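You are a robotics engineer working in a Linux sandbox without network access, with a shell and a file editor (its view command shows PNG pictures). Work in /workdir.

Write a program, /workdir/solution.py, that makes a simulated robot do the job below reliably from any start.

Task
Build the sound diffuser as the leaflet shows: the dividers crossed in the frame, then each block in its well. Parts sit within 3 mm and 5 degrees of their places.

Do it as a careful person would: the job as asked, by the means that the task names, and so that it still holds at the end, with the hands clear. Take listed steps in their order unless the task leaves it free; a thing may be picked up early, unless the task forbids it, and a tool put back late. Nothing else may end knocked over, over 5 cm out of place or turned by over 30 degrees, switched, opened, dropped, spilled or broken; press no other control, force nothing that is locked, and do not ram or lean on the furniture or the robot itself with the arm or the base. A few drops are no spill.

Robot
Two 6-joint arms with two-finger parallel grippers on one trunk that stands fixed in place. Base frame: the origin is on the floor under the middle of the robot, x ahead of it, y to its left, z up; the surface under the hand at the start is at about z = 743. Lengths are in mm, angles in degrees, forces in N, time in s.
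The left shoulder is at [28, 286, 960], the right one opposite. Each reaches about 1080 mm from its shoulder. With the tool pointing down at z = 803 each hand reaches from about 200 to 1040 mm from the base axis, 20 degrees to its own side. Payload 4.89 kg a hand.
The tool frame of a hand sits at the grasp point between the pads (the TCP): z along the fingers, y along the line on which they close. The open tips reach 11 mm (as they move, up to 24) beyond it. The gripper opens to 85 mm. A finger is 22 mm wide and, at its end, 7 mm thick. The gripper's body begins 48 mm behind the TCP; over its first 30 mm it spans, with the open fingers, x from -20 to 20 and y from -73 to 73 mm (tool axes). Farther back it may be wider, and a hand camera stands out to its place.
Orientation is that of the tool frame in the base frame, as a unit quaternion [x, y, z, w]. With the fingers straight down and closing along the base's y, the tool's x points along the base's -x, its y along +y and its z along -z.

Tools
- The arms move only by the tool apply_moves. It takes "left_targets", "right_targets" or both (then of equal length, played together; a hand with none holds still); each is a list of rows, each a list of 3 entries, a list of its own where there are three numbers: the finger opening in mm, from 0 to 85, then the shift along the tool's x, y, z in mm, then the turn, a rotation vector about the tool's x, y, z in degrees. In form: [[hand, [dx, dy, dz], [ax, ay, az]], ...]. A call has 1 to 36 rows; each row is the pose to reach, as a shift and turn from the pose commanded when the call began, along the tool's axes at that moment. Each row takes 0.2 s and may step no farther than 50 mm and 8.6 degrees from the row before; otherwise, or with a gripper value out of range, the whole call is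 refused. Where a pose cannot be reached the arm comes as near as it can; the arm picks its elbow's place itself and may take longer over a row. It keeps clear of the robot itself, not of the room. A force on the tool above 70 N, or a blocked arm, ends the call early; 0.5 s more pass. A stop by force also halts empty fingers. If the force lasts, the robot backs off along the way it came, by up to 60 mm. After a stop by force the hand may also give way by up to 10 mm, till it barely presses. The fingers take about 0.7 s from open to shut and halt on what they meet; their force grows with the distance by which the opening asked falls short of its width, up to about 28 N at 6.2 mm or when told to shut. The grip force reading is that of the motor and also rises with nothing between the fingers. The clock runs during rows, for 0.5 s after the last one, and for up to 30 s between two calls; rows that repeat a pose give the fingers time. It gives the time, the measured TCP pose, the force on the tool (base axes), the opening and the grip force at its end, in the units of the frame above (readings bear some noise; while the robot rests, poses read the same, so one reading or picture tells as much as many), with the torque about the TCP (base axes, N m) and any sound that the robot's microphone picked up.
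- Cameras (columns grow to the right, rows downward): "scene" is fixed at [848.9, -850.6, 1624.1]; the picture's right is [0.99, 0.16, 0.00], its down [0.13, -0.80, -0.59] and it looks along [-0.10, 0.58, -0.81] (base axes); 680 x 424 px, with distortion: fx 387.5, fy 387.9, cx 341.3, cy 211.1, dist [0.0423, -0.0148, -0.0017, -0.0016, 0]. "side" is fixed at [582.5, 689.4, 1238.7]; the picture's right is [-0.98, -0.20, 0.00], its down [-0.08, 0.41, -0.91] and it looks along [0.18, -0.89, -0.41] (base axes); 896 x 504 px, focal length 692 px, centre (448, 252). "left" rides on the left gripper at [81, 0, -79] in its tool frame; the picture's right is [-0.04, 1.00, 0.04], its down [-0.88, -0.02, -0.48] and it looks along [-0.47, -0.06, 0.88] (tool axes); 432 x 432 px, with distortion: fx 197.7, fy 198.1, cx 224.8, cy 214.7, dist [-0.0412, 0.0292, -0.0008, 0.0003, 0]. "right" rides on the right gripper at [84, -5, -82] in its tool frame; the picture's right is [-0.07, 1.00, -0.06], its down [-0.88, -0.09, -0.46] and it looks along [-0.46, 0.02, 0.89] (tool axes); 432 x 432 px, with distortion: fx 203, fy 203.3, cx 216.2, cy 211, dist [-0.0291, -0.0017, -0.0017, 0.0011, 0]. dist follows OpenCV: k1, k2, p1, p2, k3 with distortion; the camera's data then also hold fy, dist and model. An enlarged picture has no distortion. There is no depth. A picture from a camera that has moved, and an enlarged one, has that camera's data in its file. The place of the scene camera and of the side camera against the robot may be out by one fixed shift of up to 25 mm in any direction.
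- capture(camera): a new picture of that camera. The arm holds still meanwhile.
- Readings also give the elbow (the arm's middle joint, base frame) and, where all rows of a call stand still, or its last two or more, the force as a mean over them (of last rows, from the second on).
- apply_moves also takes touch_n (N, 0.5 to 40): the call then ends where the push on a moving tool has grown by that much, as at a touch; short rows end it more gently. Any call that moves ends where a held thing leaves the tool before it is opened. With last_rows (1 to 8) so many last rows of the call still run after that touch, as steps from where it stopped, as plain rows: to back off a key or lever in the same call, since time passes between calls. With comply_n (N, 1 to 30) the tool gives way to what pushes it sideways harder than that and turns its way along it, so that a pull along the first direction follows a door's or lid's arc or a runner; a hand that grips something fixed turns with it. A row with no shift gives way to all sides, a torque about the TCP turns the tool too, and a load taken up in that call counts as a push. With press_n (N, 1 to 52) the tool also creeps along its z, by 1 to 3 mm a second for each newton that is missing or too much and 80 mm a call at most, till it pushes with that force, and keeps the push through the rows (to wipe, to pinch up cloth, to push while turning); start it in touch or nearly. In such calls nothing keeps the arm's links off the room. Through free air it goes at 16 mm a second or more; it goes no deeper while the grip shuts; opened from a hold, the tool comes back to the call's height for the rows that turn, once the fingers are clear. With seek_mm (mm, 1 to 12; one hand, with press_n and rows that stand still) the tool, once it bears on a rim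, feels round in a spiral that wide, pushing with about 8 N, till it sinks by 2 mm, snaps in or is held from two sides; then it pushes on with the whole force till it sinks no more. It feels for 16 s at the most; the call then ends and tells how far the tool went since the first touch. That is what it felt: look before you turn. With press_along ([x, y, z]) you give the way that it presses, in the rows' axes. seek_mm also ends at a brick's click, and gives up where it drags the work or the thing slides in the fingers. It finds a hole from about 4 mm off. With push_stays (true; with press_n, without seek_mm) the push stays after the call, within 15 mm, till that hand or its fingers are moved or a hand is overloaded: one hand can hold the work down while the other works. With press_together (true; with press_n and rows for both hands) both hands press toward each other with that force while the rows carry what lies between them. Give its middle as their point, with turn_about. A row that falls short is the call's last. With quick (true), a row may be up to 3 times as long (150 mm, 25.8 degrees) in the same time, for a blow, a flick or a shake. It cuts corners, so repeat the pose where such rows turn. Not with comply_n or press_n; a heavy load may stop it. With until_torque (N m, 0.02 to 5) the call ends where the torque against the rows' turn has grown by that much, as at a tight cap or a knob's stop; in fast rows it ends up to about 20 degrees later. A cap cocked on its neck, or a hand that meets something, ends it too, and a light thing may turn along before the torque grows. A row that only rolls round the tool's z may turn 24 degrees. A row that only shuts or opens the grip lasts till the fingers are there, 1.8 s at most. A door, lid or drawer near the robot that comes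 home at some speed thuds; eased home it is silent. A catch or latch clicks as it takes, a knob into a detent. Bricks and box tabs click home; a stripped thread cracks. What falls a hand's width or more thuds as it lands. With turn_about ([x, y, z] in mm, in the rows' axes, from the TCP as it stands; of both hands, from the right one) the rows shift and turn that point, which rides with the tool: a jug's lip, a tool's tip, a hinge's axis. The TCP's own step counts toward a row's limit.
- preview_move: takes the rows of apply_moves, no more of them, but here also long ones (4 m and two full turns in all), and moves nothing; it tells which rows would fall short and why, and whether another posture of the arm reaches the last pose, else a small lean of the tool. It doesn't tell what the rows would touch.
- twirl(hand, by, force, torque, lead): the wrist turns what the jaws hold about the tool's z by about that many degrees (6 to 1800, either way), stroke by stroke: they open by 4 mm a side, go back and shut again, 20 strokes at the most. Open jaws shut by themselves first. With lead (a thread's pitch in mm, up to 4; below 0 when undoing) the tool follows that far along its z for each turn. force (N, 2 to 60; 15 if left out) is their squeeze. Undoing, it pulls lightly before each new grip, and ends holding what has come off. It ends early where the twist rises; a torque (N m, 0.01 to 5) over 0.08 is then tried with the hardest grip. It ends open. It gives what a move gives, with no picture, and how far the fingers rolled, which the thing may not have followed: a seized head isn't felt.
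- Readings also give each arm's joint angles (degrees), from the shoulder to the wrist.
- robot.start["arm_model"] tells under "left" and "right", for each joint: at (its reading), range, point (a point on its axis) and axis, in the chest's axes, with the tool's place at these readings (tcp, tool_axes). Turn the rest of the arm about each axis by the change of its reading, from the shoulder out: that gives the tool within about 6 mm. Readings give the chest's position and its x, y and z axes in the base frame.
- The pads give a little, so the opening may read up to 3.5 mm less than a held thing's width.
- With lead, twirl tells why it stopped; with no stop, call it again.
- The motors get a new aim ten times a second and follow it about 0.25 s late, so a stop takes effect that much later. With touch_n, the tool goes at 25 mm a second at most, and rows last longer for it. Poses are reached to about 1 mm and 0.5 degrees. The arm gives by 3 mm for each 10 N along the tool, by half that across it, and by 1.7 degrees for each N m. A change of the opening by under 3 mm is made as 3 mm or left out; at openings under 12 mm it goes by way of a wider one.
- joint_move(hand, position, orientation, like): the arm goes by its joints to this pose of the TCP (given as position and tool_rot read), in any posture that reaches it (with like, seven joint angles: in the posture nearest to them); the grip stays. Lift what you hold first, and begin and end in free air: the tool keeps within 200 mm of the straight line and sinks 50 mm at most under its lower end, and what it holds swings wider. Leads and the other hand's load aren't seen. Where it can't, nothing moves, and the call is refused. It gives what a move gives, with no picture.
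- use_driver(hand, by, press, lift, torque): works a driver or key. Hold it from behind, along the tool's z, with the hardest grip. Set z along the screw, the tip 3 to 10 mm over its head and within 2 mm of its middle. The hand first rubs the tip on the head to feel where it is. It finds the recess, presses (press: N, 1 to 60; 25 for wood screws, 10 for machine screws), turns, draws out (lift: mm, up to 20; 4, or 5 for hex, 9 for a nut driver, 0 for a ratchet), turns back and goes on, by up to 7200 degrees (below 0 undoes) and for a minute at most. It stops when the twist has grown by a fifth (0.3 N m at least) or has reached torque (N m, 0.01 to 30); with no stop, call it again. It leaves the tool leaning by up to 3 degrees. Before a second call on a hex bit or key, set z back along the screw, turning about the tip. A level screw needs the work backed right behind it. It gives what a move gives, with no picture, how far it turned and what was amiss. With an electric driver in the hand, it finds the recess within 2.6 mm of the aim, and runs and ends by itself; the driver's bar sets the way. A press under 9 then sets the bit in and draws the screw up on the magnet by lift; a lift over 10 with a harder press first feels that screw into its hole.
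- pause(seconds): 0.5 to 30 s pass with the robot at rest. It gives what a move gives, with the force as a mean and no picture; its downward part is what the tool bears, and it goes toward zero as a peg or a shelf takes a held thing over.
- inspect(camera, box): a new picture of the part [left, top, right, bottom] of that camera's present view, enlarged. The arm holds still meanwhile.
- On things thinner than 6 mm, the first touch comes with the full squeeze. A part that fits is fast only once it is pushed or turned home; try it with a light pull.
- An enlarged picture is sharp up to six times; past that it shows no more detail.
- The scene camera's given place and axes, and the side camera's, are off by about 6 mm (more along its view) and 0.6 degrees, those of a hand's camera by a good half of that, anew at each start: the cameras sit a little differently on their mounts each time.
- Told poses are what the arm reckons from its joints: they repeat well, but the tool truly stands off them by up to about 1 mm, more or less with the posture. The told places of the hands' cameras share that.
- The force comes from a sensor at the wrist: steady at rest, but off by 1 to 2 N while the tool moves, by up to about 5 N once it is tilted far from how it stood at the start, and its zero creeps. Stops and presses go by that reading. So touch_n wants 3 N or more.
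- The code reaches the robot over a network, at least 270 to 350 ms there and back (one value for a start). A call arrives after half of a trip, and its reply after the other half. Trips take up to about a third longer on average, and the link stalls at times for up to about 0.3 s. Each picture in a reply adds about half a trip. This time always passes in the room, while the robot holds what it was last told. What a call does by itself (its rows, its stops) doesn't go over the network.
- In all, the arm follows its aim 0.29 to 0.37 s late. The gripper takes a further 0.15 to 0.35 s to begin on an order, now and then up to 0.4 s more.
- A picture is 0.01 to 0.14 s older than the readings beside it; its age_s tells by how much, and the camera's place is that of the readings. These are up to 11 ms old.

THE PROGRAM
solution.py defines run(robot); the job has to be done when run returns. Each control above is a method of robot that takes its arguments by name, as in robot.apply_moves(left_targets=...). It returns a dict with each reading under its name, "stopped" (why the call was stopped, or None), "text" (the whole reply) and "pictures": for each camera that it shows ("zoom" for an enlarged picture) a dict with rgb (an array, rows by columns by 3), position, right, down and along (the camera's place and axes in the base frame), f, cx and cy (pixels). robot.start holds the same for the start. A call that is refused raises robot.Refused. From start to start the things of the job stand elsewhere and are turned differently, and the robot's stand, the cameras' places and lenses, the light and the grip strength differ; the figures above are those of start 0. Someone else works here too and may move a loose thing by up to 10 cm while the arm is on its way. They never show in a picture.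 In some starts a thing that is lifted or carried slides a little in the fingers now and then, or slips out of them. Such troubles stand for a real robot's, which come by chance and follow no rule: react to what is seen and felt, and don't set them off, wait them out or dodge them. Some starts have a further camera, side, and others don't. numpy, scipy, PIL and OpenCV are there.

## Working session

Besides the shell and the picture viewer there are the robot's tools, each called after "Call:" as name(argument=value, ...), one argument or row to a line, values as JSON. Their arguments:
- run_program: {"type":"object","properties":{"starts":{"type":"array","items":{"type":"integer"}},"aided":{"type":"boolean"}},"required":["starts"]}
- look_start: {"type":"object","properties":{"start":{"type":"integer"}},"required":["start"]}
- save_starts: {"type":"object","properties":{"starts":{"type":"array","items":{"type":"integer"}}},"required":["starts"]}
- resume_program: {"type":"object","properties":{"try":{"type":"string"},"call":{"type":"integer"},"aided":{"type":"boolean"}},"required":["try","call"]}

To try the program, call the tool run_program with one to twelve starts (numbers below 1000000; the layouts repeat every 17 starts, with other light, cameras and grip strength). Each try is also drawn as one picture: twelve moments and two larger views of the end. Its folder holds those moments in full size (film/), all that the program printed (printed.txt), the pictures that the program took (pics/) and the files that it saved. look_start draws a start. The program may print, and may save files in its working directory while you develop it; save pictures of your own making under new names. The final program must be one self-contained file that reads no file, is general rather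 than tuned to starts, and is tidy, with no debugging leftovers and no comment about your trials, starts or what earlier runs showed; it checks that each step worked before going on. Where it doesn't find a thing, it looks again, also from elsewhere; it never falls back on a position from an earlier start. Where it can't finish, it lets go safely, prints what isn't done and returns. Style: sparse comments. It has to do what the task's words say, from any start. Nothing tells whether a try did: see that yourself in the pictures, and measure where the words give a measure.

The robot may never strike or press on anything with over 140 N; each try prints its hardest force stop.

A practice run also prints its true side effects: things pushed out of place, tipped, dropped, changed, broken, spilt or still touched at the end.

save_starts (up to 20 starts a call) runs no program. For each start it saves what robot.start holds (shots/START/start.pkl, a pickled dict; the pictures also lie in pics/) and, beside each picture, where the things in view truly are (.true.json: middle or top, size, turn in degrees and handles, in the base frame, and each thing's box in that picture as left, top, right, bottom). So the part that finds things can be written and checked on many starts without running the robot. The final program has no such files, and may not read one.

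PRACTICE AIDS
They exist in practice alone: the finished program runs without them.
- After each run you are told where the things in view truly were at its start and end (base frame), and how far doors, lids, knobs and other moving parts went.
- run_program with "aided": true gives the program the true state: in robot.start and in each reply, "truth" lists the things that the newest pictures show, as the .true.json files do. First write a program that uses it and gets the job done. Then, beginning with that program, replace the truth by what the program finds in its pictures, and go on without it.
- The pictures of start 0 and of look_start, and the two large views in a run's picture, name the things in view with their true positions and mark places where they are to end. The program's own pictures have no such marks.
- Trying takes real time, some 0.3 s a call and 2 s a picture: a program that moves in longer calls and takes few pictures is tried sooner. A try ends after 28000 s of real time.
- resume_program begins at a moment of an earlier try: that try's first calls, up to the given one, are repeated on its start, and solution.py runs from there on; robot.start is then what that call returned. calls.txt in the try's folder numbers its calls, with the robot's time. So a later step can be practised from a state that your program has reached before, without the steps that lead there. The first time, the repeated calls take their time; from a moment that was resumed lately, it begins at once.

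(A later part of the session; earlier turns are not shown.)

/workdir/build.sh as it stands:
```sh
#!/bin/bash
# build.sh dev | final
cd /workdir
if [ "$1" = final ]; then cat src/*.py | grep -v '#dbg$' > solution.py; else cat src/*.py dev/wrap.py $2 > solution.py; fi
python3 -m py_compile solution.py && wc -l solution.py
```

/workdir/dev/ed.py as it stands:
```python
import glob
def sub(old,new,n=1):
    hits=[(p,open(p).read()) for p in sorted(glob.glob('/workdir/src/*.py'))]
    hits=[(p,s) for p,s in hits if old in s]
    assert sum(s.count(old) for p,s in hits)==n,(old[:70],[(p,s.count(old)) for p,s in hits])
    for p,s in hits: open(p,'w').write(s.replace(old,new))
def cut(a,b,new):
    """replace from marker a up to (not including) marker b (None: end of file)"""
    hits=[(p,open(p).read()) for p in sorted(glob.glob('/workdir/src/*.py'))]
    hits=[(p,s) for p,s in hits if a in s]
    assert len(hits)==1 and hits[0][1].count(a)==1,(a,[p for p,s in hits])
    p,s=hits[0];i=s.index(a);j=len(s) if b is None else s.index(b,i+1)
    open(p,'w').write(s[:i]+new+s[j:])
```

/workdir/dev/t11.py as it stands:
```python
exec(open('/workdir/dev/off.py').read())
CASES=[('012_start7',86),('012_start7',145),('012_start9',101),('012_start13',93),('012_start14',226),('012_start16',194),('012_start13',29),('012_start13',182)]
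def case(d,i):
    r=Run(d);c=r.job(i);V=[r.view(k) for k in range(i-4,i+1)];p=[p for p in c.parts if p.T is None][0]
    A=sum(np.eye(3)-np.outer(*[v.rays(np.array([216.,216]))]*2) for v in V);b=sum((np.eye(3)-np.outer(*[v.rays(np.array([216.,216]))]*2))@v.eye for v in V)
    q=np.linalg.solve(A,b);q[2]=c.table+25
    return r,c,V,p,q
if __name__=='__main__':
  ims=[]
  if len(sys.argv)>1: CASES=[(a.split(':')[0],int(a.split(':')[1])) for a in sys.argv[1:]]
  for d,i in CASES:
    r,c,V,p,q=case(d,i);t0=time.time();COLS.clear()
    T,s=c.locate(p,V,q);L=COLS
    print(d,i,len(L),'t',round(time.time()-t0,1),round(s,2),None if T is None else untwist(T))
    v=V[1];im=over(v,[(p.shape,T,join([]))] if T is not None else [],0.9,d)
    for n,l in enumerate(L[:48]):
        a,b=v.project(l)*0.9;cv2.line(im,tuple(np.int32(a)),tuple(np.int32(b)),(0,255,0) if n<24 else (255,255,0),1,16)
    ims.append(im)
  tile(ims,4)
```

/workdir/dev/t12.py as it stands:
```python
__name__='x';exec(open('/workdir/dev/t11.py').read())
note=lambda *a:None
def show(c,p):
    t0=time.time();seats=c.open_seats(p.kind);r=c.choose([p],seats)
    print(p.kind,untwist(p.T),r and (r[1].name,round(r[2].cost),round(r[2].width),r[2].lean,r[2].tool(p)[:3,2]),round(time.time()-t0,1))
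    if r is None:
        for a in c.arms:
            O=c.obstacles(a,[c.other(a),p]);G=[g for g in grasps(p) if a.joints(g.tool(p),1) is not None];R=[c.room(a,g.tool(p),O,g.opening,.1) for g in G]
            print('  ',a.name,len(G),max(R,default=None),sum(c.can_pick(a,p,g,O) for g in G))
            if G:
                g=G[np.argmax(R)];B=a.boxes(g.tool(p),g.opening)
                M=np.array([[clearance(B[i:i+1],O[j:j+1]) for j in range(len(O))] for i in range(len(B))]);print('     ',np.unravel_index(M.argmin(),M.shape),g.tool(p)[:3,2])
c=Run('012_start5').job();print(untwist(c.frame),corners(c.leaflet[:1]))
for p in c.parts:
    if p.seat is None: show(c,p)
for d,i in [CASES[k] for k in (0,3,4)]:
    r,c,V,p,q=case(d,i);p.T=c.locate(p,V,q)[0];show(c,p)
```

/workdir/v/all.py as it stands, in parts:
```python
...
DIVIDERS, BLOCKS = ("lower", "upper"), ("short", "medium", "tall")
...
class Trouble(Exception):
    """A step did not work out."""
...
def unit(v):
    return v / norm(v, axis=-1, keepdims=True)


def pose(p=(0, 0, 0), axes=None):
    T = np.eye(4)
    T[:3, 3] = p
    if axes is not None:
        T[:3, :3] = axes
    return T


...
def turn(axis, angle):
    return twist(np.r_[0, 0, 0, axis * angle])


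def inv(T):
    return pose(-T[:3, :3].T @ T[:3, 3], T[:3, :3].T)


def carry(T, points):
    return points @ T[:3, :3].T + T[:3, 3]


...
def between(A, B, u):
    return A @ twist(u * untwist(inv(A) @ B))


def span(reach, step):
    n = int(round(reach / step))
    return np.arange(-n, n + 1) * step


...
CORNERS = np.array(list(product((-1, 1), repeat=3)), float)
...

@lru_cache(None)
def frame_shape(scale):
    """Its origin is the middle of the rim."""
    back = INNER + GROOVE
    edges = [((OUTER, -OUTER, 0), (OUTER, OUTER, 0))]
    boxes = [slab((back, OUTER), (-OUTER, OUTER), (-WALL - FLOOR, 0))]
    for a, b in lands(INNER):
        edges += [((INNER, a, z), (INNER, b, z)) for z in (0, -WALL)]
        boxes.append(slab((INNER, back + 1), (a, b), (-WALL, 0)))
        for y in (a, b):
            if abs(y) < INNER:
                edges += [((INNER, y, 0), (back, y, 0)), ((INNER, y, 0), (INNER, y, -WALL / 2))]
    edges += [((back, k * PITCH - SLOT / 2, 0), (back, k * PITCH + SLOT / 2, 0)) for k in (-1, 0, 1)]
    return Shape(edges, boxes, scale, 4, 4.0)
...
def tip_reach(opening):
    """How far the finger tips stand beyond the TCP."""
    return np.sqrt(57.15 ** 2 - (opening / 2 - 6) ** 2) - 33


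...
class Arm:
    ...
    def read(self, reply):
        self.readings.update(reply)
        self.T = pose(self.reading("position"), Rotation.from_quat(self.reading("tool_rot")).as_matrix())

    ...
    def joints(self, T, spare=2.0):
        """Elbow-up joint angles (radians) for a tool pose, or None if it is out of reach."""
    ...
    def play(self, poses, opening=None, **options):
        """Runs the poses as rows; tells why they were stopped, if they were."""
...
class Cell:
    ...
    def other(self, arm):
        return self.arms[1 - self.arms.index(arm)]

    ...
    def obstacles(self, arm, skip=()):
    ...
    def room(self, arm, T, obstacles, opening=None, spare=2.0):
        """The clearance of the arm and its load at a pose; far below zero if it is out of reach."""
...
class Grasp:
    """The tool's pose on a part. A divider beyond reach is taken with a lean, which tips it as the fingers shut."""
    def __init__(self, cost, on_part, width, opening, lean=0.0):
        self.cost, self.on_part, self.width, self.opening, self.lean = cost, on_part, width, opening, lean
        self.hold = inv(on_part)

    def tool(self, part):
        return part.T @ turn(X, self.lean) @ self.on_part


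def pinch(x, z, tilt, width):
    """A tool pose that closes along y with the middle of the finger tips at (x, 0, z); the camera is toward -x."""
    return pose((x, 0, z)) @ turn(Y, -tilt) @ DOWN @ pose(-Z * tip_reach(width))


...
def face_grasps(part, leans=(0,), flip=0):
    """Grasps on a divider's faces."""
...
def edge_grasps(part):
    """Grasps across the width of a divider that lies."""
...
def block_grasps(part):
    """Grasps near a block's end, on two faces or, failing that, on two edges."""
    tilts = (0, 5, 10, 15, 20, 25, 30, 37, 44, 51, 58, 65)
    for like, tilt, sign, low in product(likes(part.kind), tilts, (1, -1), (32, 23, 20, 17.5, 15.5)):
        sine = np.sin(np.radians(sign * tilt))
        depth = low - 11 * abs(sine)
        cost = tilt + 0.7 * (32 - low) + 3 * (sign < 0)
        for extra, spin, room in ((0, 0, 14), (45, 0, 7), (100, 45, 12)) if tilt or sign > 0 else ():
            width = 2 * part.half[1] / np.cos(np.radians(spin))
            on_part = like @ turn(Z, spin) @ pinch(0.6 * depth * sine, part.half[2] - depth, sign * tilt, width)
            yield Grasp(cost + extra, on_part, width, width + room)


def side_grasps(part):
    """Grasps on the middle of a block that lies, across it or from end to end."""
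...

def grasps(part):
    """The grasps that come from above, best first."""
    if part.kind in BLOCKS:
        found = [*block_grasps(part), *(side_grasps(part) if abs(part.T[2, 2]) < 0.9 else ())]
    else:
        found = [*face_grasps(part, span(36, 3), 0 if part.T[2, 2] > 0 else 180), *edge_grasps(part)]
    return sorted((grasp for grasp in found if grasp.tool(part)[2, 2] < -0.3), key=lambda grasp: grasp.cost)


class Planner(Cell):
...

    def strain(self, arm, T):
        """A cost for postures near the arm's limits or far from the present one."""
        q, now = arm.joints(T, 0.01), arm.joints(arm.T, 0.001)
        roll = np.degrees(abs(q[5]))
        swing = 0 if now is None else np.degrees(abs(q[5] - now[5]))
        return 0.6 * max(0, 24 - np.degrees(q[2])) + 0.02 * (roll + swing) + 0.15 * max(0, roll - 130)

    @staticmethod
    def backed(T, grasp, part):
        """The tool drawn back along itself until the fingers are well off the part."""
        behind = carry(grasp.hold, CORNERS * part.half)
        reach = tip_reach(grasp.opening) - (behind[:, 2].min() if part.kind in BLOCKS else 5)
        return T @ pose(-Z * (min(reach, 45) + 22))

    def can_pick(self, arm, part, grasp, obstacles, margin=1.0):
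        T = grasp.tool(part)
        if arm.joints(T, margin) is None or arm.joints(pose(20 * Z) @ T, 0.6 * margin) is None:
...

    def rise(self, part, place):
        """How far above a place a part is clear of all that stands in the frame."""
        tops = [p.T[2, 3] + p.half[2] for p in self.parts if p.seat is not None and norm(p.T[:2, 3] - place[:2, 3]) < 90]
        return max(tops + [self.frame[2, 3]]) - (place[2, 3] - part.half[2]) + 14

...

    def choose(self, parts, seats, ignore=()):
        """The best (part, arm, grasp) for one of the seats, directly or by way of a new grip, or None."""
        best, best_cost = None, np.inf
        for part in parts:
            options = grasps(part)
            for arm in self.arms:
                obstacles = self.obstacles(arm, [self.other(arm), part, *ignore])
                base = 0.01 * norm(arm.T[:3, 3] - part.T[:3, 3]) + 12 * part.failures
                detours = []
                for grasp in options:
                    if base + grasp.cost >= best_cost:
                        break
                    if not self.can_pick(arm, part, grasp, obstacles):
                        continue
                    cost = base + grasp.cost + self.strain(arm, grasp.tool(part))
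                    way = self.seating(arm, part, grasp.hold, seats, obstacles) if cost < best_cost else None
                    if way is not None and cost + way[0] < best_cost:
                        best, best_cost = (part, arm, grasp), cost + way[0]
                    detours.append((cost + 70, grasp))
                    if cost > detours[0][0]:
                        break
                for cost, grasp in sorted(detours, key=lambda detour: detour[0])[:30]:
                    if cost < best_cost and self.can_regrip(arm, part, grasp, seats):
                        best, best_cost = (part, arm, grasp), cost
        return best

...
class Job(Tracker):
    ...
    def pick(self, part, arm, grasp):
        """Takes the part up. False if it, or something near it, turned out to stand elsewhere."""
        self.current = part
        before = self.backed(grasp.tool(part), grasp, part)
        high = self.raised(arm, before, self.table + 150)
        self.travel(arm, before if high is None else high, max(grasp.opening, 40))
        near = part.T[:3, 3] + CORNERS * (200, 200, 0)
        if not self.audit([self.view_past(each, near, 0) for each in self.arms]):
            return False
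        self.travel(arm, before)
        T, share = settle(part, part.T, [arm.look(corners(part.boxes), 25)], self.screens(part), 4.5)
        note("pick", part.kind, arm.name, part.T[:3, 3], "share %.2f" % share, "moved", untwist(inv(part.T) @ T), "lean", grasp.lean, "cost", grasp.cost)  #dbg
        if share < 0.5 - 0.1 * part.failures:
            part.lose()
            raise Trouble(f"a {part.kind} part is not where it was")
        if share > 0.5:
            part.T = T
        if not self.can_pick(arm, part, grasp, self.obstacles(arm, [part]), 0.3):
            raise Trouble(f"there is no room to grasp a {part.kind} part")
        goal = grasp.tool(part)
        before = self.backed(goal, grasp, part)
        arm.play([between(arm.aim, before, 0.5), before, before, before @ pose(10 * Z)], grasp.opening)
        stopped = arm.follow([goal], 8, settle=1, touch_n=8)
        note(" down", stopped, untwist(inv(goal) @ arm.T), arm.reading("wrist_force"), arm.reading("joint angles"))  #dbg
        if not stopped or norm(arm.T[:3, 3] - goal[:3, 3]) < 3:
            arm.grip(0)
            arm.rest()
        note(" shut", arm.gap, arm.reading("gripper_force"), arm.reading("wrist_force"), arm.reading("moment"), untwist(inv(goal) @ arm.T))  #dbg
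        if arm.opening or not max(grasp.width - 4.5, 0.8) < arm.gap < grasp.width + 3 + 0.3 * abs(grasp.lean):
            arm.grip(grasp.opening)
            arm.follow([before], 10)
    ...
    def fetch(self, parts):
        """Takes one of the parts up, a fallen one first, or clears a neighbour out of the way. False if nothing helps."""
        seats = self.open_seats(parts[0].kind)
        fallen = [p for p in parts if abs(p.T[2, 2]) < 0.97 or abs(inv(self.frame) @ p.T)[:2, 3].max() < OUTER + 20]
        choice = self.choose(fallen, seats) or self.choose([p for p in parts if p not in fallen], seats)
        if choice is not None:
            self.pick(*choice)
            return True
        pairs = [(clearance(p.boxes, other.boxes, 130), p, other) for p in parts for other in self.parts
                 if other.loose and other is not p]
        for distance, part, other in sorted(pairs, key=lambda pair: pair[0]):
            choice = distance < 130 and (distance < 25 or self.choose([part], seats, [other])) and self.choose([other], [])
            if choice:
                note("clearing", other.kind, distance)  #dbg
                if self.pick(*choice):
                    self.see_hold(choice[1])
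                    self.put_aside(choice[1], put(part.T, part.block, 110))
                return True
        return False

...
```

```bash
cd /workdir && cat > /tmp/e7.py <<'E'
exec(open('/workdir/dev/ed.py').read())
sub('''            on_part = like @ turn(Z, spin) @ pinch(0.6 * depth * sine, part.half[2] - depth, sign * tilt, width)
            yield Grasp(cost + extra, on_part, width, width + room)
''','''            for more, x in ((0, 0.6 * depth * sine), (25, 0), (50, -8))[:1 if sine < 0.4 else 2 if spin else 3]:
                on_part = like @ turn(Z, spin) @ pinch(x, part.half[2] - depth, sign * tilt, width)
                yield Grasp(cost + extra + more, on_part, width, width + room)
''')
cut('''    @staticmethod
    def backed(''','    def rise(','''    def approach(self, arm, part, grasp, obstacles, margin=1.0):
        """The pose, well off the part, from which the open fingers get to the grasp; None if they cannot."""
        T = grasp.tool(part)
        if arm.joints(T, 0.3 + 0.7 * margin) is None or arm.joints(pose(20 * Z) @ T, 0.1 + 0.5 * margin) is None:
            return None
        least = 0.8 + 2.2 * margin if part.kind in BLOCKS else 0.7 * margin - 0.5 * (grasp.width > 20)
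        if self.room(arm, T, obstacles, grasp.opening, 0.1) < least:
            return None
        nearest = carry(grasp.hold, CORNERS * part.half)[:, 2].min() if part.kind in BLOCKS else 5
        distance = min(tip_reach(grasp.opening) - nearest, 45) + 22
        for way in (-T[:3, 2], unit(Z - T[2, 1] * T[:3, 1])):
            if all(self.room(arm, pose(u * distance * way) @ T, obstacles, grasp.opening, 0.35) > least + (1 + 3 * margin) * u * u
                   for u in (0.33, 0.67, 1)):
                return pose(distance * way) @ T
        return None

''')
sub('def choose(self, parts, seats, ignore=()):','def choose(self, parts, seats, ignore=(), margin=1.0):')
sub('if not self.can_pick(arm, part, grasp, obstacles):','if self.approach(arm, part, grasp, obstacles, margin) is None:')
sub('''        before = self.backed(grasp.tool(part), grasp, part)
''','''        before = self.approach(arm, part, grasp, self.obstacles(arm, [self.other(arm), part]), 0.2)
''')
sub('''        if not self.can_pick(arm, part, grasp, self.obstacles(arm, [part]), 0.3):
            raise Trouble(f"there is no room to grasp a {part.kind} part")
        goal = grasp.tool(part)
        before = self.backed(goal, grasp, part)
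        arm.play([between(arm.aim, before, 0.5), before, before, before @ pose(10 * Z)], grasp.opening)
''','''        goal, before = grasp.tool(part), self.approach(arm, part, grasp, self.obstacles(arm, [part]), 0.0)
        if before is None:
            raise Trouble(f"there is no room to grasp a {part.kind} part")
        arm.play([between(arm.aim, before, u) for u in (0.3, 0.7, 1)] + [between(before, goal, 0.2)], grasp.opening)
''')
sub('''        choice = self.choose(fallen, seats) or self.choose([p for p in parts if p not in fallen], seats)
''','''        choice = (self.choose(fallen, seats) or self.choose([p for p in parts if p not in fallen], seats)
                  or self.choose(parts, seats, margin=0.25))
''')
sub('''def grasps(part):
    """The grasps that come from above, best first."""
    if part.kind in BLOCKS:
        found = [*block_grasps(part), *(side_grasps(part) if abs(part.T[2, 2]) < 0.9 else ())]
    else:
        found = [*face_grasps(part, span(36, 3), 0 if part.T[2, 2] > 0 else 180), *edge_grasps(part)]
    return sorted((grasp for grasp in found if grasp.tool(part)[2, 2] < -0.3), key=lambda grasp: grasp.cost)
''','''@lru_cache(None)
def all_grasps(part):
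    if part.kind in BLOCKS:
        found = [*block_grasps(part), *side_grasps(part)]
    else:
        found = [*face_grasps(part, span(36, 3)), *face_grasps(part, span(36, 12), 180), *edge_grasps(part)]
    return sorted(found, key=lambda grasp: grasp.cost)


def grasps(part):
    """The grasps that come from above, best first."""
    return (grasp for grasp in all_grasps(part) if grasp.tool(part)[2, 2] < -0.3)
''')
sub('''            options = grasps(part)
''','')
sub('for grasp in options:\n                    if base','for grasp in grasps(part):\n                    if base')
sub('''        self.hold = inv(on_part)

    def tool(self, part):
        return part.T @ turn(X, self.lean) @ self.on_part
''','''        self.hold, self.leaning = inv(on_part), turn(X, lean) @ on_part

    def tool(self, part):
        return part.T @ self.leaning
''')
E
python3 /tmp/e7.py; python3 dev/t12.py; python3 dev/t_plan.py; ./build.sh dev
```

```text
[781.37 211.94 785.08   0.     0.    12.11] [[ 931.66  114.22  743.86]
 [ 926.51  113.44  746.84]
 [ 864.75  556.36  743.86]
 [ 859.6   555.58  746.84]
 [1088.06  137.89 1020.63]
 [1082.91  137.11 1023.61]
 [1021.15  580.03 1020.63]
 [1016.    579.25 1023.61]]
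tall [1052.19   38.62  796.26   -0.     -0.     60.58] ('right', 189, 61, 0.0, array([ 0.82,  0.23, -0.53])) 0.6
upper [740.78 377.23 748.53  55.26  80.14  86.96] ('left', 10, 29, 0.0, array([ 0.08,  0.03, -1.  ])) 0.6
upper [858.2  302.   769.47 -96.3  -24.56  34.62] ('left', 10, 32, 0.0, array([-0.05, -0.19, -0.98])) 0.6
medium [975.72  21.15 753.79 113.71 -23.96 114.84] ('right', 101, 42, 0.0, array([ 0.58, -0.25, -0.77])) 0.7
13 lL0 lL0 lL0 uL0 uL0 uL0 sL0 sR0 sL-10 sR-44v sL0 mL0 mL0 mR-15 mL-20 tL0 tL0 7s
14 lL0 lL0 lL0 uL0 uL0 uL0 sL0 sR0 sR0 sR0 mL0 mR0 mL-20 mR-25 tR-5 tR0 8s
16 lL0 lL0 lL-10/9 uL0 uL0 uL0 sR0 sL0 sR0 sR-10 mR0 mL0 mL0 mR0 tR0 tR-5 9s
17 lR-10 lR-20 lR-40/9>-20 uR-10 uR-30/3 uR-30/-15 sR0 sR0 sR0 sR-5 mR0 mR0 mR0 mR0 tR0 tR0 9s
3 lR0 lR-10 lR-20 uR0 uR0 uL0 sR0 sR0 sR0 sR0 mR0 mR0 mR0 mR0 tR0 tR0 7s
5 lL0 lL0 lL0 uL0 uL0 uL0 sL-5 sR0 sL-10 sR-20 mL0 mL0 mR-5 mR-5 tL0 tL-44v tL0 8s
8 lL0 lL0 lL0 uL0 uL0 uL0 sL0 sL0 sR0 sR-20 mL0 mR0 mR0 mL-10 tR0 tL-25 9s
9 lR0 lR0 lL-10 uR0 uR0 uR0 sR0 sR0 sR0 sR0 mR0 mR0 mR0 mR-25 tR0 tR0 7s
2033 solution.py
```

Call:
run_program(
  starts=[102,105,107,108,109,111,114,115,116,117,118,103],
)

```text
start 102: the program ran to its end; ended at 976 s after 625 calls; force stops 0; side effects: none; picture: runs/013_start102/film.png
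truly, at the start (base frame, mm): upper divider middle [841.0, 110.0, 765.0], turned -105.0 degrees; upper divider middle [997.0, 68.0, 765.0], turned 75.0 degrees; upper divider middle [958.0, 79.0, 765.0], turned -105.0 degrees; lower divider middle [919.0, 89.0, 765.0], turned -105.0 degrees; lower divider middle [880.0, 99.0, 765.0], turned 75.0 degrees; lower divider middle [1036.0, 58.0, 765.0], turned -105.0 degrees; short block middle [729.0, -502.0, 769.0], turned 31.0 degrees; short block middle [675.0, -154.0, 769.0], turned 152.0 degrees; short block middle [599.0, -217.0, 769.0], turned 130.0 degrees; short block middle [945.0, -588.0, 769.0], turned 171.0 degrees; medium block middle [639.0, -619.0, 783.0], turned 64.0 degrees; medium block middle [957.0, -349.0, 783.0], turned -20.0 degrees; medium block middle [710.0, -409.0, 783.0], turned -68.0 degrees; medium block middle [827.0, -641.0, 783.0], turned 176.0 degrees; tall block middle [569.0, -310.0, 796.0], turned -65.0 degrees; tall block middle [666.0, -467.0, 796.0], turned -115.0 degrees
truly, at the end (base frame, mm): upper divider middle [864.0, -176.0, 768.0], turned 165.0 degrees; upper divider middle [877.0, -126.0, 768.0], turned -15.0 degrees; upper divider middle [851.0, -226.0, 768.0], turned 165.0 degrees; lower divider middle [864.0, -176.0, 768.0], turned -105.0 degrees; lower divider middle [914.0, -189.0, 768.0], turned 75.0 degrees; lower divider middle [813.0, -163.0, 768.0], turned -105.0 degrees; short block middle [946.0, -171.0, 779.0], turned 75.0 degrees; short block middle [869.0, -258.0, 779.0], turned 165.0 degrees; short block middle [781.0, -181.0, 779.0], turned 75.0 degrees; short block middle [858.0, -94.0, 779.0], turned 165.0 degrees; medium block middle [832.0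, -194.0, 792.0], turned 75.0 degrees; medium block middle [909.0, -107.0, 792.0], turned -105.0 degrees; medium block middle [919.0, -271.0, 792.0], turned -105.0 degrees; medium block middle [795.0, -131.0, 792.0], turned 165.0 degrees; tall block middle [845.0, -144.0, 806.0], turned -105.0 degrees; tall block middle [882.0, -208.0, 806.0], turned -105.0 degrees
cpu 67 seated 18

start 105: the program ran to its end; ended at 923 s after 627 calls; force stops 0; side effects: none; picture: runs/013_start105/film.png
truly, at the start (base frame, mm): upper divider middle [755.0, 51.0, 760.0], turned -104.0 degrees; upper divider middle [782.0, 55.0, 760.0], turned -104.0 degrees; upper divider middle [822.0, 44.0, 760.0], turned -104.0 degrees; lower divider middle [857.0, 17.0, 760.0], turned -104.0 degrees; lower divider middle [902.0, 31.0, 760.0], turned -104.0 degrees; lower divider middle [941.0, 14.0, 760.0], turned -104.0 degrees; short block middle [454.0, -347.0, 765.0], turned 28.0 degrees; short block middle [779.0, -453.0, 765.0], turned -1.0 degrees; short block middle [592.0, -385.0, 765.0], turned -146.0 degrees; short block middle [574.0, -506.0, 765.0], turned -79.0 degrees; medium block middle [876.0, -699.0, 778.0], turned 93.0 degrees; medium block middle [908.0, -408.0, 778.0], turned -135.0 degrees; medium block middle [767.0, -683.0, 778.0], turned 113.0 degrees; medium block middle [679.0, -401.0, 778.0], turned 162.0 degrees; tall block middle [945.0, -623.0, 792.0], turned 18.0 degrees; tall block middle [558.0, -176.0, 792.0], turned 144.0 degrees
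truly, at the end (base frame, mm): upper divider middle [756.0, -272.0, 764.0], turned 166.0 degrees; upper divider middle [769.0, -221.0, 764.0], turned 166.0 degrees; upper divider middle [783.0, -170.0, 764.0], turned 166.0 degrees; lower divider middle [821.0, -234.0, 764.0], turned -104.0 degrees; lower divider middle [769.0, -221.0, 764.0], turned -105.0 degrees; lower divider middle [718.0, -208.0, 764.0], turned -105.0 degrees; short block middle [686.0, -226.0, 774.0], turned 76.0 degrees; short block middle [853.0, -215.0, 774.0], turned -14.0 degrees; short block middle [775.0, -304.0, 774.0], turned -104.0 degrees; short block middle [763.0, -138.0, 774.0], turned -104.0 degrees; medium block middle [699.0, -176.0, 788.0], turned 166.0 degrees; medium block middle [815.0, -151.0, 788.0], turned -104.0 degrees; medium block middle [737.0, -240.0, 788.0], turned 166.0 degrees; medium block middle [826.0, -317.0, 788.0], turned 165.0 degrees; tall block middle [750.0, -189.0, 801.0], turned 75.0 degrees; tall block middle [789.0, -253.0, 801.0], turned 165.0 degrees
cpu 67 seated 18

start 107: the program ran to its end; ended at 929 s after 606 calls; force stops 0; side effects: none; picture: runs/013_start107/film.png
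truly, at the start (base frame, mm): upper divider middle [618.0, 451.0, 767.0], turned -80.0 degrees; upper divider middle [672.0, 471.0, 767.0], turned -78.0 degrees; upper divider middle [711.0, 473.0, 767.0], turned -78.0 degrees; lower divider middle [750.0, 476.0, 767.0], turned -78.0 degrees; lower divider middle [786.0, 490.0, 767.0], turned -78.0 degrees; lower divider middle [835.0, 499.0, 767.0], turned -78.0 degrees; short block middle [983.0, -161.0, 771.0], turned 80.0 degrees; short block middle [931.0, 66.0, 771.0], turned 140.0 degrees; short block middle [782.0, -234.0, 771.0], turned -105.0 degrees; short block middle [873.0, -36.0, 771.0], turned 64.0 degrees; medium block middle [757.0, 18.0, 784.0], turned -164.0 degrees; medium block middle [875.0, -246.0, 784.0], turned 86.0 degrees; medium block middle [886.0, -112.0, 784.0], turned -165.0 degrees; medium block middle [532.0, 22.0, 784.0], turned 172.0 degrees; tall block middle [1052.0, 38.0, 796.0], turned -31.0 degrees; tall block middle [540.0, 162.0, 796.0], turned 62.0 degrees
truly, at the end (base frame, mm): upper divider middle [792.0, 164.0, 770.0], turned -168.0 degrees; upper divider middle [772.0, 261.0, 770.0], turned -168.0 degrees; upper divider middle [782.0, 212.0, 770.0], turned -168.0 degrees; lower divider middle [782.0, 213.0, 770.0], turned -78.0 degrees; lower divider middle [830.0, 223.0, 770.0], turned -78.0 degrees; lower divider middle [734.0, 202.0, 770.0], turned -78.0 degrees; short block middle [742.0, 280.0, 780.0], turned 102.0 degrees; short block middle [822.0, 145.0, 780.0], turned -168.0 degrees; short block middle [715.0, 173.0, 780.0], turned -78.0 degrees; short block middle [848.0, 252.0, 780.0], turned 102.0 degrees; medium block middle [869.0, 155.0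, 793.0], turned -168.0 degrees; medium block middle [704.0, 221.0, 793.0], turned 102.0 degrees; medium block middle [763.0, 183.0, 793.0], turned -168.0 degrees; medium block middle [790.0, 289.0, 793.0], turned -168.0 degrees; tall block middle [753.0, 232.0, 806.0], turned 12.0 degrees; tall block middle [811.0, 194.0, 806.0], turned 102.0 degrees
cpu 60 seated 18

start 108: the program ran to its end; ended at 1061 s after 629 calls; force stops 0; side effects: none; picture: runs/013_start108/film.png
truly, at the start (base frame, mm): upper divider middle [673.0, 286.0, 768.0], turned -77.0 degrees; upper divider middle [712.0, 295.0, 768.0], turned -77.0 degrees; upper divider middle [751.0, 304.0, 768.0], turned -77.0 degrees; lower divider middle [791.0, 313.0, 768.0], turned -77.0 degrees; lower divider middle [815.0, 321.0, 768.0], turned -80.0 degrees; lower divider middle [869.0, 330.0, 768.0], turned -77.0 degrees; short block middle [659.0, 35.0, 772.0], turned 15.0 degrees; short block middle [969.0, -353.0, 772.0], turned -10.0 degrees; short block middle [851.0, -165.0, 772.0], turned 8.0 degrees; short block middle [778.0, -172.0, 772.0], turned 8.0 degrees; medium block middle [839.0, -273.0, 786.0], turned 145.0 degrees; medium block middle [569.0, -173.0, 786.0], turned 158.0 degrees; medium block middle [791.0, -328.0, 786.0], turned -77.0 degrees; medium block middle [925.0, -266.0, 786.0], turned -75.0 degrees; tall block middle [992.0, -12.0, 799.0], turned -171.0 degrees; tall block middle [655.0, -48.0, 799.0], turned 155.0 degrees
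truly, at the end (base frame, mm): upper divider middle [813.0, 94.0, 771.0], turned -168.0 degrees; upper divider middle [836.0, -7.0, 771.0], turned -167.0 degrees; upper divider middle [825.0, 43.0, 771.0], turned 13.0 degrees; lower divider middle [824.0, 43.0, 771.0], turned -77.0 degrees; lower divider middle [774.0, 32.0, 771.0], turned -77.0 degrees; lower divider middle [875.0, 55.0, 771.0], turned -77.0 degrees; short block middle [895.0, 85.0, 782.0], turned 13.0 degrees; short block middle [754.0, 1.0, 782.0], turned 13.0 degrees; short block middle [782.0, 114.0, 782.0], turned 12.0 degrees; short block middle [867.0, -27.0, 782.0], turned 13.0 degrees; medium block middle [917.0, -15.0, 795.0], turned 103.0 degrees; medium block middle [832.0, 125.0, 795.0], turned -167.0 degrees; medium block middle [805.0, 13.0, 795.0], turned -78.0 degrees; medium block middle [743.0, 51.0, 795.0], turned 12.0 degrees; tall block middle [856.0, 24.0, 808.0], turned -167.0 degrees; tall block middle [649.0, -114.0, 769.0], turned 147.0 degrees
Not done: 1 tall block(s) not in place.
cpu 76 seated 17

start 109: the program ran to its end; ended at 989 s after 631 calls; force stops 0; side effects: none; picture: runs/013_start109/film.png
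truly, at the start (base frame, mm): upper divider middle [661.0, 407.0, 752.0], turned -82.0 degrees; upper divider middle [698.0, 406.0, 752.0], turned -83.0 degrees; upper divider middle [734.0, 417.0, 752.0], turned -82.0 degrees; lower divider middle [771.0, 422.0, 752.0], turned -82.0 degrees; lower divider middle [808.0, 427.0, 752.0], turned -82.0 degrees; lower divider middle [844.0, 432.0, 752.0], turned -82.0 degrees; short block middle [830.0, -49.0, 755.0], turned 100.0 degrees; short block middle [1059.0, -133.0, 755.0], turned -98.0 degrees; short block middle [795.0, -305.0, 755.0], turned 164.0 degrees; short block middle [924.0, 6.0, 755.0], turned 135.0 degrees; medium block middle [684.0, -253.0, 768.0], turned 11.0 degrees; medium block middle [618.0, 29.0, 768.0], turned -152.0 degrees; medium block middle [764.0, -106.0, 768.0], turned -89.0 degrees; medium block middle [616.0, -75.0, 768.0], turned -116.0 degrees; tall block middle [926.0, 88.0, 780.0], turned -79.0 degrees; tall block middle [746.0, -33.0, 780.0], turned 128.0 degrees
truly, at the end (base frame, mm): upper divider middle [777.0, 199.0, 754.0], turned -172.0 degrees; upper divider middle [783.0, 151.0, 754.0], turned -172.0 degrees; upper divider middle [789.0, 104.0, 755.0], turned -172.0 degrees; lower divider middle [736.0, 145.0, 754.0], turned -82.0 degrees; lower divider middle [783.0, 151.0, 755.0], turned -83.0 degrees; lower divider middle [831.0, 158.0, 754.0], turned -83.0 degrees; short block middle [851.0, 184.0, 764.0], turned 98.0 degrees; short block middle [715.0, 119.0, 764.0], turned -82.0 degrees; short block middle [816.0, 84.0, 764.0], turned -172.0 degrees; short block middle [750.0, 219.0, 764.0], turned -172.0 degrees; medium block middle [763.0, 125.0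, 776.0], turned 8.0 degrees; medium block middle [798.0, 226.0, 776.0], turned -172.0 degrees; medium block middle [709.0, 166.0, 776.0], turned -82.0 degrees; medium block middle [863.0, 90.0, 776.0], turned -82.0 degrees; tall block middle [810.0, 131.0, 789.0], turned -82.0 degrees; tall block middle [845.0, 232.0, 789.0], turned -173.0 degrees
cpu 72 seated 18

start 111: the program ran to its end; ended at 970 s after 625 calls; force stops 0; side effects: none; picture: runs/013_start111/film.png
truly, at the start (base frame, mm): upper divider middle [674.0, 36.0, 767.0], turned -86.0 degrees; upper divider middle [713.0, 39.0, 767.0], turned -86.0 degrees; upper divider middle [751.0, 42.0, 767.0], turned -86.0 degrees; lower divider middle [790.0, 44.0, 767.0], turned -86.0 degrees; lower divider middle [815.0, 29.0, 767.0], turned -86.0 degrees; lower divider middle [868.0, 50.0, 767.0], turned -86.0 degrees; short block middle [895.0, -707.0, 771.0], turned 13.0 degrees; short block middle [722.0, -745.0, 771.0], turned 28.0 degrees; short block middle [950.0, -355.0, 771.0], turned -103.0 degrees; short block middle [687.0, -561.0, 771.0], turned 96.0 degrees; medium block middle [663.0, -467.0, 784.0], turned 122.0 degrees; medium block middle [619.0, -147.0, 784.0], turned -38.0 degrees; medium block middle [890.0, -488.0, 784.0], turned -92.0 degrees; medium block middle [1039.0, -677.0, 784.0], turned 90.0 degrees; tall block middle [518.0, -361.0, 796.0], turned 134.0 degrees; tall block middle [853.0, -585.0, 796.0], turned -11.0 degrees
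truly, at the end (base frame, mm): upper divider middle [781.0, -176.0, 770.0], turned -176.0 degrees; upper divider middle [788.0, -277.0, 770.0], turned -176.0 degrees; upper divider middle [784.0, -226.0, 770.0], turned -176.0 degrees; lower divider middle [784.0, -227.0, 770.0], turned -86.0 degrees; lower divider middle [834.0, -223.0, 770.0], turned -86.0 degrees; lower divider middle [734.0, -230.0, 770.0], turned -86.0 degrees; short block middle [754.0, -153.0, 780.0], turned 94.0 degrees; short block middle [711.0, -256.0, 780.0], turned 94.0 degrees; short block middle [857.0, -196.0, 780.0], turned -86.0 degrees; short block middle [815.0, -300.0, 780.0], turned 94.0 degrees; medium block middle [761.0, -253.0, 793.0], turned -176.0 degrees; medium block middle [804.0, -150.0, 793.0], turned -86.0 degrees; medium block middle [865.0, -297.0, 793.0], turned -86.0 degrees; medium block middle [708.0, -206.0, 793.0], turned -176.0 degrees; tall block middle [714.0, -307.0, 806.0], turned -176.0 degrees; tall block middle [854.0, -146.0, 806.0], turned 4.0 degrees
cpu 68 seated 18

start 114: the program ran to its end; ended at 1023 s after 630 calls; force stops 0; side effects: none; picture: runs/013_start114/film.png
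truly, at the start (base frame, mm): upper divider middle [792.0, 313.0, 767.0], turned -98.0 degrees; upper divider middle [901.0, 297.0, 767.0], turned 82.0 degrees; upper divider middle [973.0, 286.0, 767.0], turned 82.0 degrees; lower divider middle [829.0, 307.0, 767.0], turned 82.0 degrees; lower divider middle [937.0, 291.0, 767.0], turned -98.0 degrees; lower divider middle [866.0, 312.0, 767.0], turned 82.0 degrees; short block middle [675.0, 250.0, 770.0], turned 161.0 degrees; short block middle [888.0, -457.0, 770.0], turned 148.0 degrees; short block middle [751.0, -338.0, 770.0], turned 97.0 degrees; short block middle [585.0, -414.0, 770.0], turned 123.0 degrees; medium block middle [863.0, -123.0, 783.0], turned -4.0 degrees; medium block middle [872.0, -287.0, 783.0], turned 149.0 degrees; medium block middle [643.0, -46.0, 783.0], turned -33.0 degrees; medium block middle [720.0, -449.0, 783.0], turned -4.0 degrees; tall block middle [617.0, -285.0, 795.0], turned 105.0 degrees; tall block middle [698.0, -205.0, 795.0], turned 168.0 degrees
truly, at the end (base frame, mm): upper divider middle [838.0, 33.0, 770.0], turned 171.0 degrees; upper divider middle [832.0, -14.0, 770.0], turned -9.0 degrees; upper divider middle [846.0, 79.0, 770.0], turned -9.0 degrees; lower divider middle [839.0, 33.0, 770.0], turned 82.0 degrees; lower divider middle [792.0, 40.0, 770.0], turned -98.0 degrees; lower divider middle [885.0, 26.0, 770.0], turned -98.0 degrees; short block middle [826.0, 106.0, 779.0], turned 171.0 degrees; short block middle [766.0, 20.0, 779.0], turned 172.0 degrees; short block middle [912.0, 46.0, 779.0], turned 82.0 degrees; short block middle [852.0, -41.0, 779.0], turned 172.0 degrees; medium block middle [898.0, -48.0, 791.0], turned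 -8.0 degrees; medium block middle [772.0, 67.0, 791.0], turned -98.0 degrees; medium block middle [873.0, 99.0, 791.0], turned -8.0 degrees; medium block middle [812.0, 13.0, 791.0], turned -8.0 degrees; tall block middle [758.0, -27.0, 803.0], turned 82.0 degrees; tall block middle [859.0, 7.0, 803.0], turned 172.0 degrees
cpu 79 seated 18

start 115: the program ran to its end; ended at 938 s after 602 calls; force stops 0; side effects: none; picture: runs/013_start115/film.png
truly, at the start (base frame, mm): upper divider middle [768.0, 462.0, 752.0], turned -99.0 degrees; upper divider middle [806.0, 425.0, 752.0], turned -94.0 degrees; upper divider middle [864.0, 437.0, 752.0], turned -97.0 degrees; lower divider middle [891.0, 427.0, 752.0], turned -97.0 degrees; lower divider middle [943.0, 427.0, 752.0], turned -97.0 degrees; lower divider middle [983.0, 423.0, 752.0], turned -97.0 degrees; short block middle [878.0, -41.0, 756.0], turned 46.0 degrees; short block middle [791.0, -209.0, 756.0], turned 152.0 degrees; short block middle [595.0, 130.0, 756.0], turned -136.0 degrees; short block middle [1064.0, -115.0, 756.0], turned -90.0 degrees; medium block middle [581.0, -224.0, 769.0], turned 162.0 degrees; medium block middle [781.0, -81.0, 769.0], turned -52.0 degrees; medium block middle [955.0, 0.0, 769.0], turned 56.0 degrees; medium block middle [944.0, -231.0, 769.0], turned 142.0 degrees; tall block middle [699.0, -47.0, 782.0], turned 168.0 degrees; tall block middle [564.0, -23.0, 782.0], turned -28.0 degrees
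truly, at the end (base frame, mm): upper divider middle [853.0, 218.0, 755.0], turned 173.0 degrees; upper divider middle [840.0, 116.0, 755.0], turned 173.0 degrees; upper divider middle [847.0, 167.0, 755.0], turned 173.0 degrees; lower divider middle [847.0, 167.0, 755.0], turned -97.0 degrees; lower divider middle [898.0, 161.0, 755.0], turned -97.0 degrees; lower divider middle [796.0, 173.0, 755.0], turned -97.0 degrees; short block middle [864.0, 88.0, 766.0], turned 83.0 degrees; short block middle [767.0, 151.0, 766.0], turned 173.0 degrees; short block middle [926.0, 183.0, 766.0], turned -97.0 degrees; short block middle [830.0, 246.0, 766.0], turned -97.0 degrees; medium block middle [818.0, 145.0, 779.0], turned 173.0 degrees; medium block middle [881.0, 241.0, 779.0], turned -7.0 degrees; medium block middle [914.0, 82.0, 779.0], turned 83.0 degrees; medium block middle [773.0, 202.0, 779.0], turned 173.0 degrees; tall block middle [933.0, 234.0, 792.0], turned 173.0 degrees; tall block middle [869.0, 139.0, 792.0], turned -7.0 degrees
cpu 63 seated 18

start 116: the program ran to its end; ended at 932 s after 571 calls; force stops 0; side effects: none; picture: runs/013_start116/film.png
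truly, at the start (base frame, mm): upper divider middle [688.0, 322.0, 753.0], turned -84.0 degrees; upper divider middle [740.0, 338.0, 753.0], turned -86.0 degrees; upper divider middle [765.0, 334.0, 753.0], turned -86.0 degrees; lower divider middle [800.0, 352.0, 753.0], turned -87.0 degrees; lower divider middle [839.0, 329.0, 753.0], turned -85.0 degrees; lower divider middle [888.0, 349.0, 753.0], turned -86.0 degrees; short block middle [778.0, -187.0, 757.0], turned 173.0 degrees; short block middle [615.0, 81.0, 757.0], turned -65.0 degrees; short block middle [890.0, -195.0, 757.0], turned 75.0 degrees; short block middle [871.0, -75.0, 757.0], turned 66.0 degrees; medium block middle [1069.0, -369.0, 769.0], turned 29.0 degrees; medium block middle [966.0, 10.0, 769.0], turned 69.0 degrees; medium block middle [744.0, -91.0, 769.0], turned 133.0 degrees; medium block middle [850.0, -333.0, 769.0], turned -160.0 degrees; tall block middle [708.0, -332.0, 782.0], turned -35.0 degrees; tall block middle [880.0, -430.0, 782.0], turned -166.0 degrees
truly, at the end (base frame, mm): upper divider middle [806.0, 120.0, 756.0], turned -176.0 degrees; upper divider middle [813.0, 25.0, 756.0], turned -176.0 degrees; upper divider middle [810.0, 72.0, 756.0], turned 4.0 degrees; lower divider middle [857.0, 76.0, 756.0], turned -86.0 degrees; lower divider middle [810.0, 72.0, 756.0], turned -86.0 degrees; lower divider middle [762.0, 69.0, 756.0], turned -86.0 degrees; short block middle [839.0, 2.0, 766.0], turned -176.0 degrees; short block middle [880.0, 102.0, 766.0], turned -86.0 degrees; short block middle [780.0, 143.0, 766.0], turned 94.0 degrees; short block middle [739.0, 43.0, 766.0], turned 94.0 degrees; medium block middle [736.0, 91.0, 778.0], turned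 94.0 degrees; medium block middle [887.0, 6.0, 778.0], turned 94.0 degrees; medium block middle [829.0, 146.0, 778.0], turned -176.0 degrees; medium block middle [787.0, 47.0, 778.0], turned -176.0 degrees; tall block middle [835.0, 50.0, 791.0], turned -86.0 degrees; tall block middle [743.0, -4.0, 791.0], turned -176.0 degrees
cpu 60 seated 18

start 117: the program ran to its end; ended at 1044 s after 655 calls; force stops 0; side effects: none; picture: runs/013_start117/film.png
truly, at the start (base frame, mm): upper divider middle [772.0, 322.0, 751.0], turned 92.0 degrees; upper divider middle [926.0, 327.0, 751.0], turned -88.0 degrees; upper divider middle [811.0, 324.0, 751.0], turned -88.0 degrees; lower divider middle [849.0, 325.0, 751.0], turned -88.0 degrees; lower divider middle [888.0, 326.0, 751.0], turned -88.0 degrees; lower divider middle [734.0, 321.0, 751.0], turned 92.0 degrees; short block middle [735.0, -96.0, 755.0], turned 56.0 degrees; short block middle [717.0, -237.0, 755.0], turned -37.0 degrees; short block middle [853.0, -330.0, 755.0], turned -18.0 degrees; short block middle [1033.0, -275.0, 755.0], turned -157.0 degrees; medium block middle [905.0, -109.0, 768.0], turned 56.0 degrees; medium block middle [593.0, -403.0, 768.0], turned 8.0 degrees; medium block middle [1011.0, -380.0, 768.0], turned 24.0 degrees; medium block middle [714.0, -343.0, 768.0], turned 7.0 degrees; tall block middle [609.0, -250.0, 781.0], turned -165.0 degrees; tall block middle [679.0, 42.0, 781.0], turned -144.0 degrees
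truly, at the end (base frame, mm): upper divider middle [835.0, 4.0, 754.0], turned 2.0 degrees; upper divider middle [832.0, 104.0, 754.0], turned -178.0 degrees; upper divider middle [834.0, 54.0, 754.0], turned -178.0 degrees; lower divider middle [784.0, 53.0, 754.0], turned -88.0 degrees; lower divider middle [834.0, 54.0, 754.0], turned -88.0 degrees; lower divider middle [883.0, 56.0, 754.0], turned 92.0 degrees; short block middle [861.0, -20.0, 765.0], turned 2.0 degrees; short block middle [760.0, 27.0, 765.0], turned 2.0 degrees; short block middle [806.0, 127.0, 765.0], turned 2.0 degrees; short block middle [907.0, 81.0, 765.0], turned -178.0 degrees; medium block middle [758.0, 77.0, 777.0], turned -178.0 degrees; medium block middle [809.0, 29.0, 777.0], turned 2.0 degrees; medium block middle [857.0, 129.0, 777.0], turned 2.0 degrees; medium block middle [910.0, -18.0, 777.0], turned 2.0 degrees; tall block middle [860.0, 30.0, 790.0], turned -88.0 degrees; tall block middle [905.0, 131.0, 790.0], turned -88.0 degrees
cpu 80 seated 18

start 118: the program ran to its end; ended at 1003 s after 636 calls; force stops 0; side effects: none; picture: runs/013_start118/film.png
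truly, at the start (base frame, mm): upper divider middle [788.0, 257.0, 759.0], turned -103.0 degrees; upper divider middle [815.0, 259.0, 759.0], turned -103.0 degrees; upper divider middle [841.0, 238.0, 759.0], turned -105.0 degrees; lower divider middle [887.0, 226.0, 759.0], turned -102.0 degrees; lower divider middle [946.0, 221.0, 759.0], turned -103.0 degrees; lower divider middle [985.0, 212.0, 759.0], turned -103.0 degrees; short block middle [607.0, -6.0, 763.0], turned -47.0 degrees; short block middle [722.0, -311.0, 763.0], turned 81.0 degrees; short block middle [604.0, -395.0, 763.0], turned -75.0 degrees; short block middle [642.0, -500.0, 763.0], turned 83.0 degrees; medium block middle [730.0, -428.0, 777.0], turned -129.0 degrees; medium block middle [719.0, -172.0, 777.0], turned -125.0 degrees; medium block middle [557.0, -303.0, 777.0], turned 163.0 degrees; medium block middle [673.0, 66.0, 777.0], turned 28.0 degrees; tall block middle [940.0, -161.0, 790.0], turned -67.0 degrees; tall block middle [814.0, -215.0, 790.0], turned -148.0 degrees
truly, at the end (base frame, mm): upper divider middle [832.0, 24.0, 762.0], turned 167.0 degrees; upper divider middle [820.0, -27.0, 762.0], turned -13.0 degrees; upper divider middle [809.0, -78.0, 762.0], turned 167.0 degrees; lower divider middle [820.0, -27.0, 762.0], turned -103.0 degrees; lower divider middle [769.0, -15.0, 762.0], turned -103.0 degrees; lower divider middle [871.0, -39.0, 762.0], turned -103.0 degrees; short block middle [828.0, -109.0, 773.0], turned -103.0 degrees; short block middle [813.0, 55.0, 773.0], turned 77.0 degrees; short block middle [738.0, -35.0, 773.0], turned -13.0 degrees; short block middle [902.0, -19.0, 773.0], turned 77.0 degrees; medium block middle [750.0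, 16.0, 786.0], turned -13.0 degrees; medium block middle [863.0, 43.0, 786.0], turned -103.0 degrees; medium block middle [789.0, -47.0, 786.0], turned 167.0 degrees; medium block middle [878.0, -121.0, 786.0], turned -13.0 degrees; tall block middle [914.0, 31.0, 800.0], turned -103.0 degrees; tall block middle [839.0, -58.0, 800.0], turned 167.0 degrees
cpu 71 seated 18

start 103: the program ran to its end; ended at 947 s after 572 calls; force stops 0; side effects: none; picture: runs/013_start103/film.png
truly, at the start (base frame, mm): upper divider middle [736.0, 327.0, 756.0], turned -91.0 degrees; upper divider middle [786.0, 319.0, 756.0], turned -93.0 degrees; upper divider middle [824.0, 309.0, 756.0], turned -93.0 degrees; lower divider middle [862.0, 315.0, 756.0], turned -93.0 degrees; lower divider middle [900.0, 314.0, 756.0], turned -93.0 degrees; lower divider middle [921.0, 307.0, 756.0], turned -93.0 degrees; short block middle [853.0, -177.0, 760.0], turned -27.0 degrees; short block middle [873.0, -106.0, 760.0], turned 161.0 degrees; short block middle [807.0, -334.0, 760.0], turned -53.0 degrees; short block middle [668.0, -115.0, 760.0], turned -5.0 degrees; medium block middle [741.0, -423.0, 772.0], turned -28.0 degrees; medium block middle [932.0, -328.0, 772.0], turned 44.0 degrees; medium block middle [646.0, -360.0, 772.0], turned 36.0 degrees; medium block middle [749.0, -199.0, 772.0], turned 116.0 degrees; tall block middle [580.0, -97.0, 784.0], turned 43.0 degrees; tall block middle [1087.0, -343.0, 784.0], turned -26.0 degrees
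truly, at the end (base frame, mm): upper divider middle [828.0, 95.0, 759.0], turned 177.0 degrees; upper divider middle [823.0, -2.0, 759.0], turned 177.0 degrees; upper divider middle [825.0, 47.0, 759.0], turned 177.0 degrees; lower divider middle [874.0, 45.0, 759.0], turned -93.0 degrees; lower divider middle [776.0, 49.0, 759.0], turned -93.0 degrees; lower divider middle [825.0, 47.0, 759.0], turned -93.0 degrees; short block middle [846.0, -27.0, 769.0], turned -3.0 degrees; short block middle [751.0, 26.0, 769.0], turned 177.0 degrees; short block middle [804.0, 120.0, 769.0], turned -3.0 degrees; short block middle [899.0, 68.0, 769.0], turned -3.0 degrees; medium block middle [800.0, 24.0, 781.0], turned -3.0 degrees; medium block middle [854.0, 119.0, 781.0], turned -3.0 degrees; medium block middle [753.0, 75.0, 781.0], turned 88.0 degrees; medium block middle [895.0, -29.0, 781.0], turned 87.0 degrees; tall block middle [848.0, 21.0, 793.0], turned 87.0 degrees; tall block middle [802.0, 72.0, 793.0], turned -2.0 degrees
cpu 63 seated 18
```

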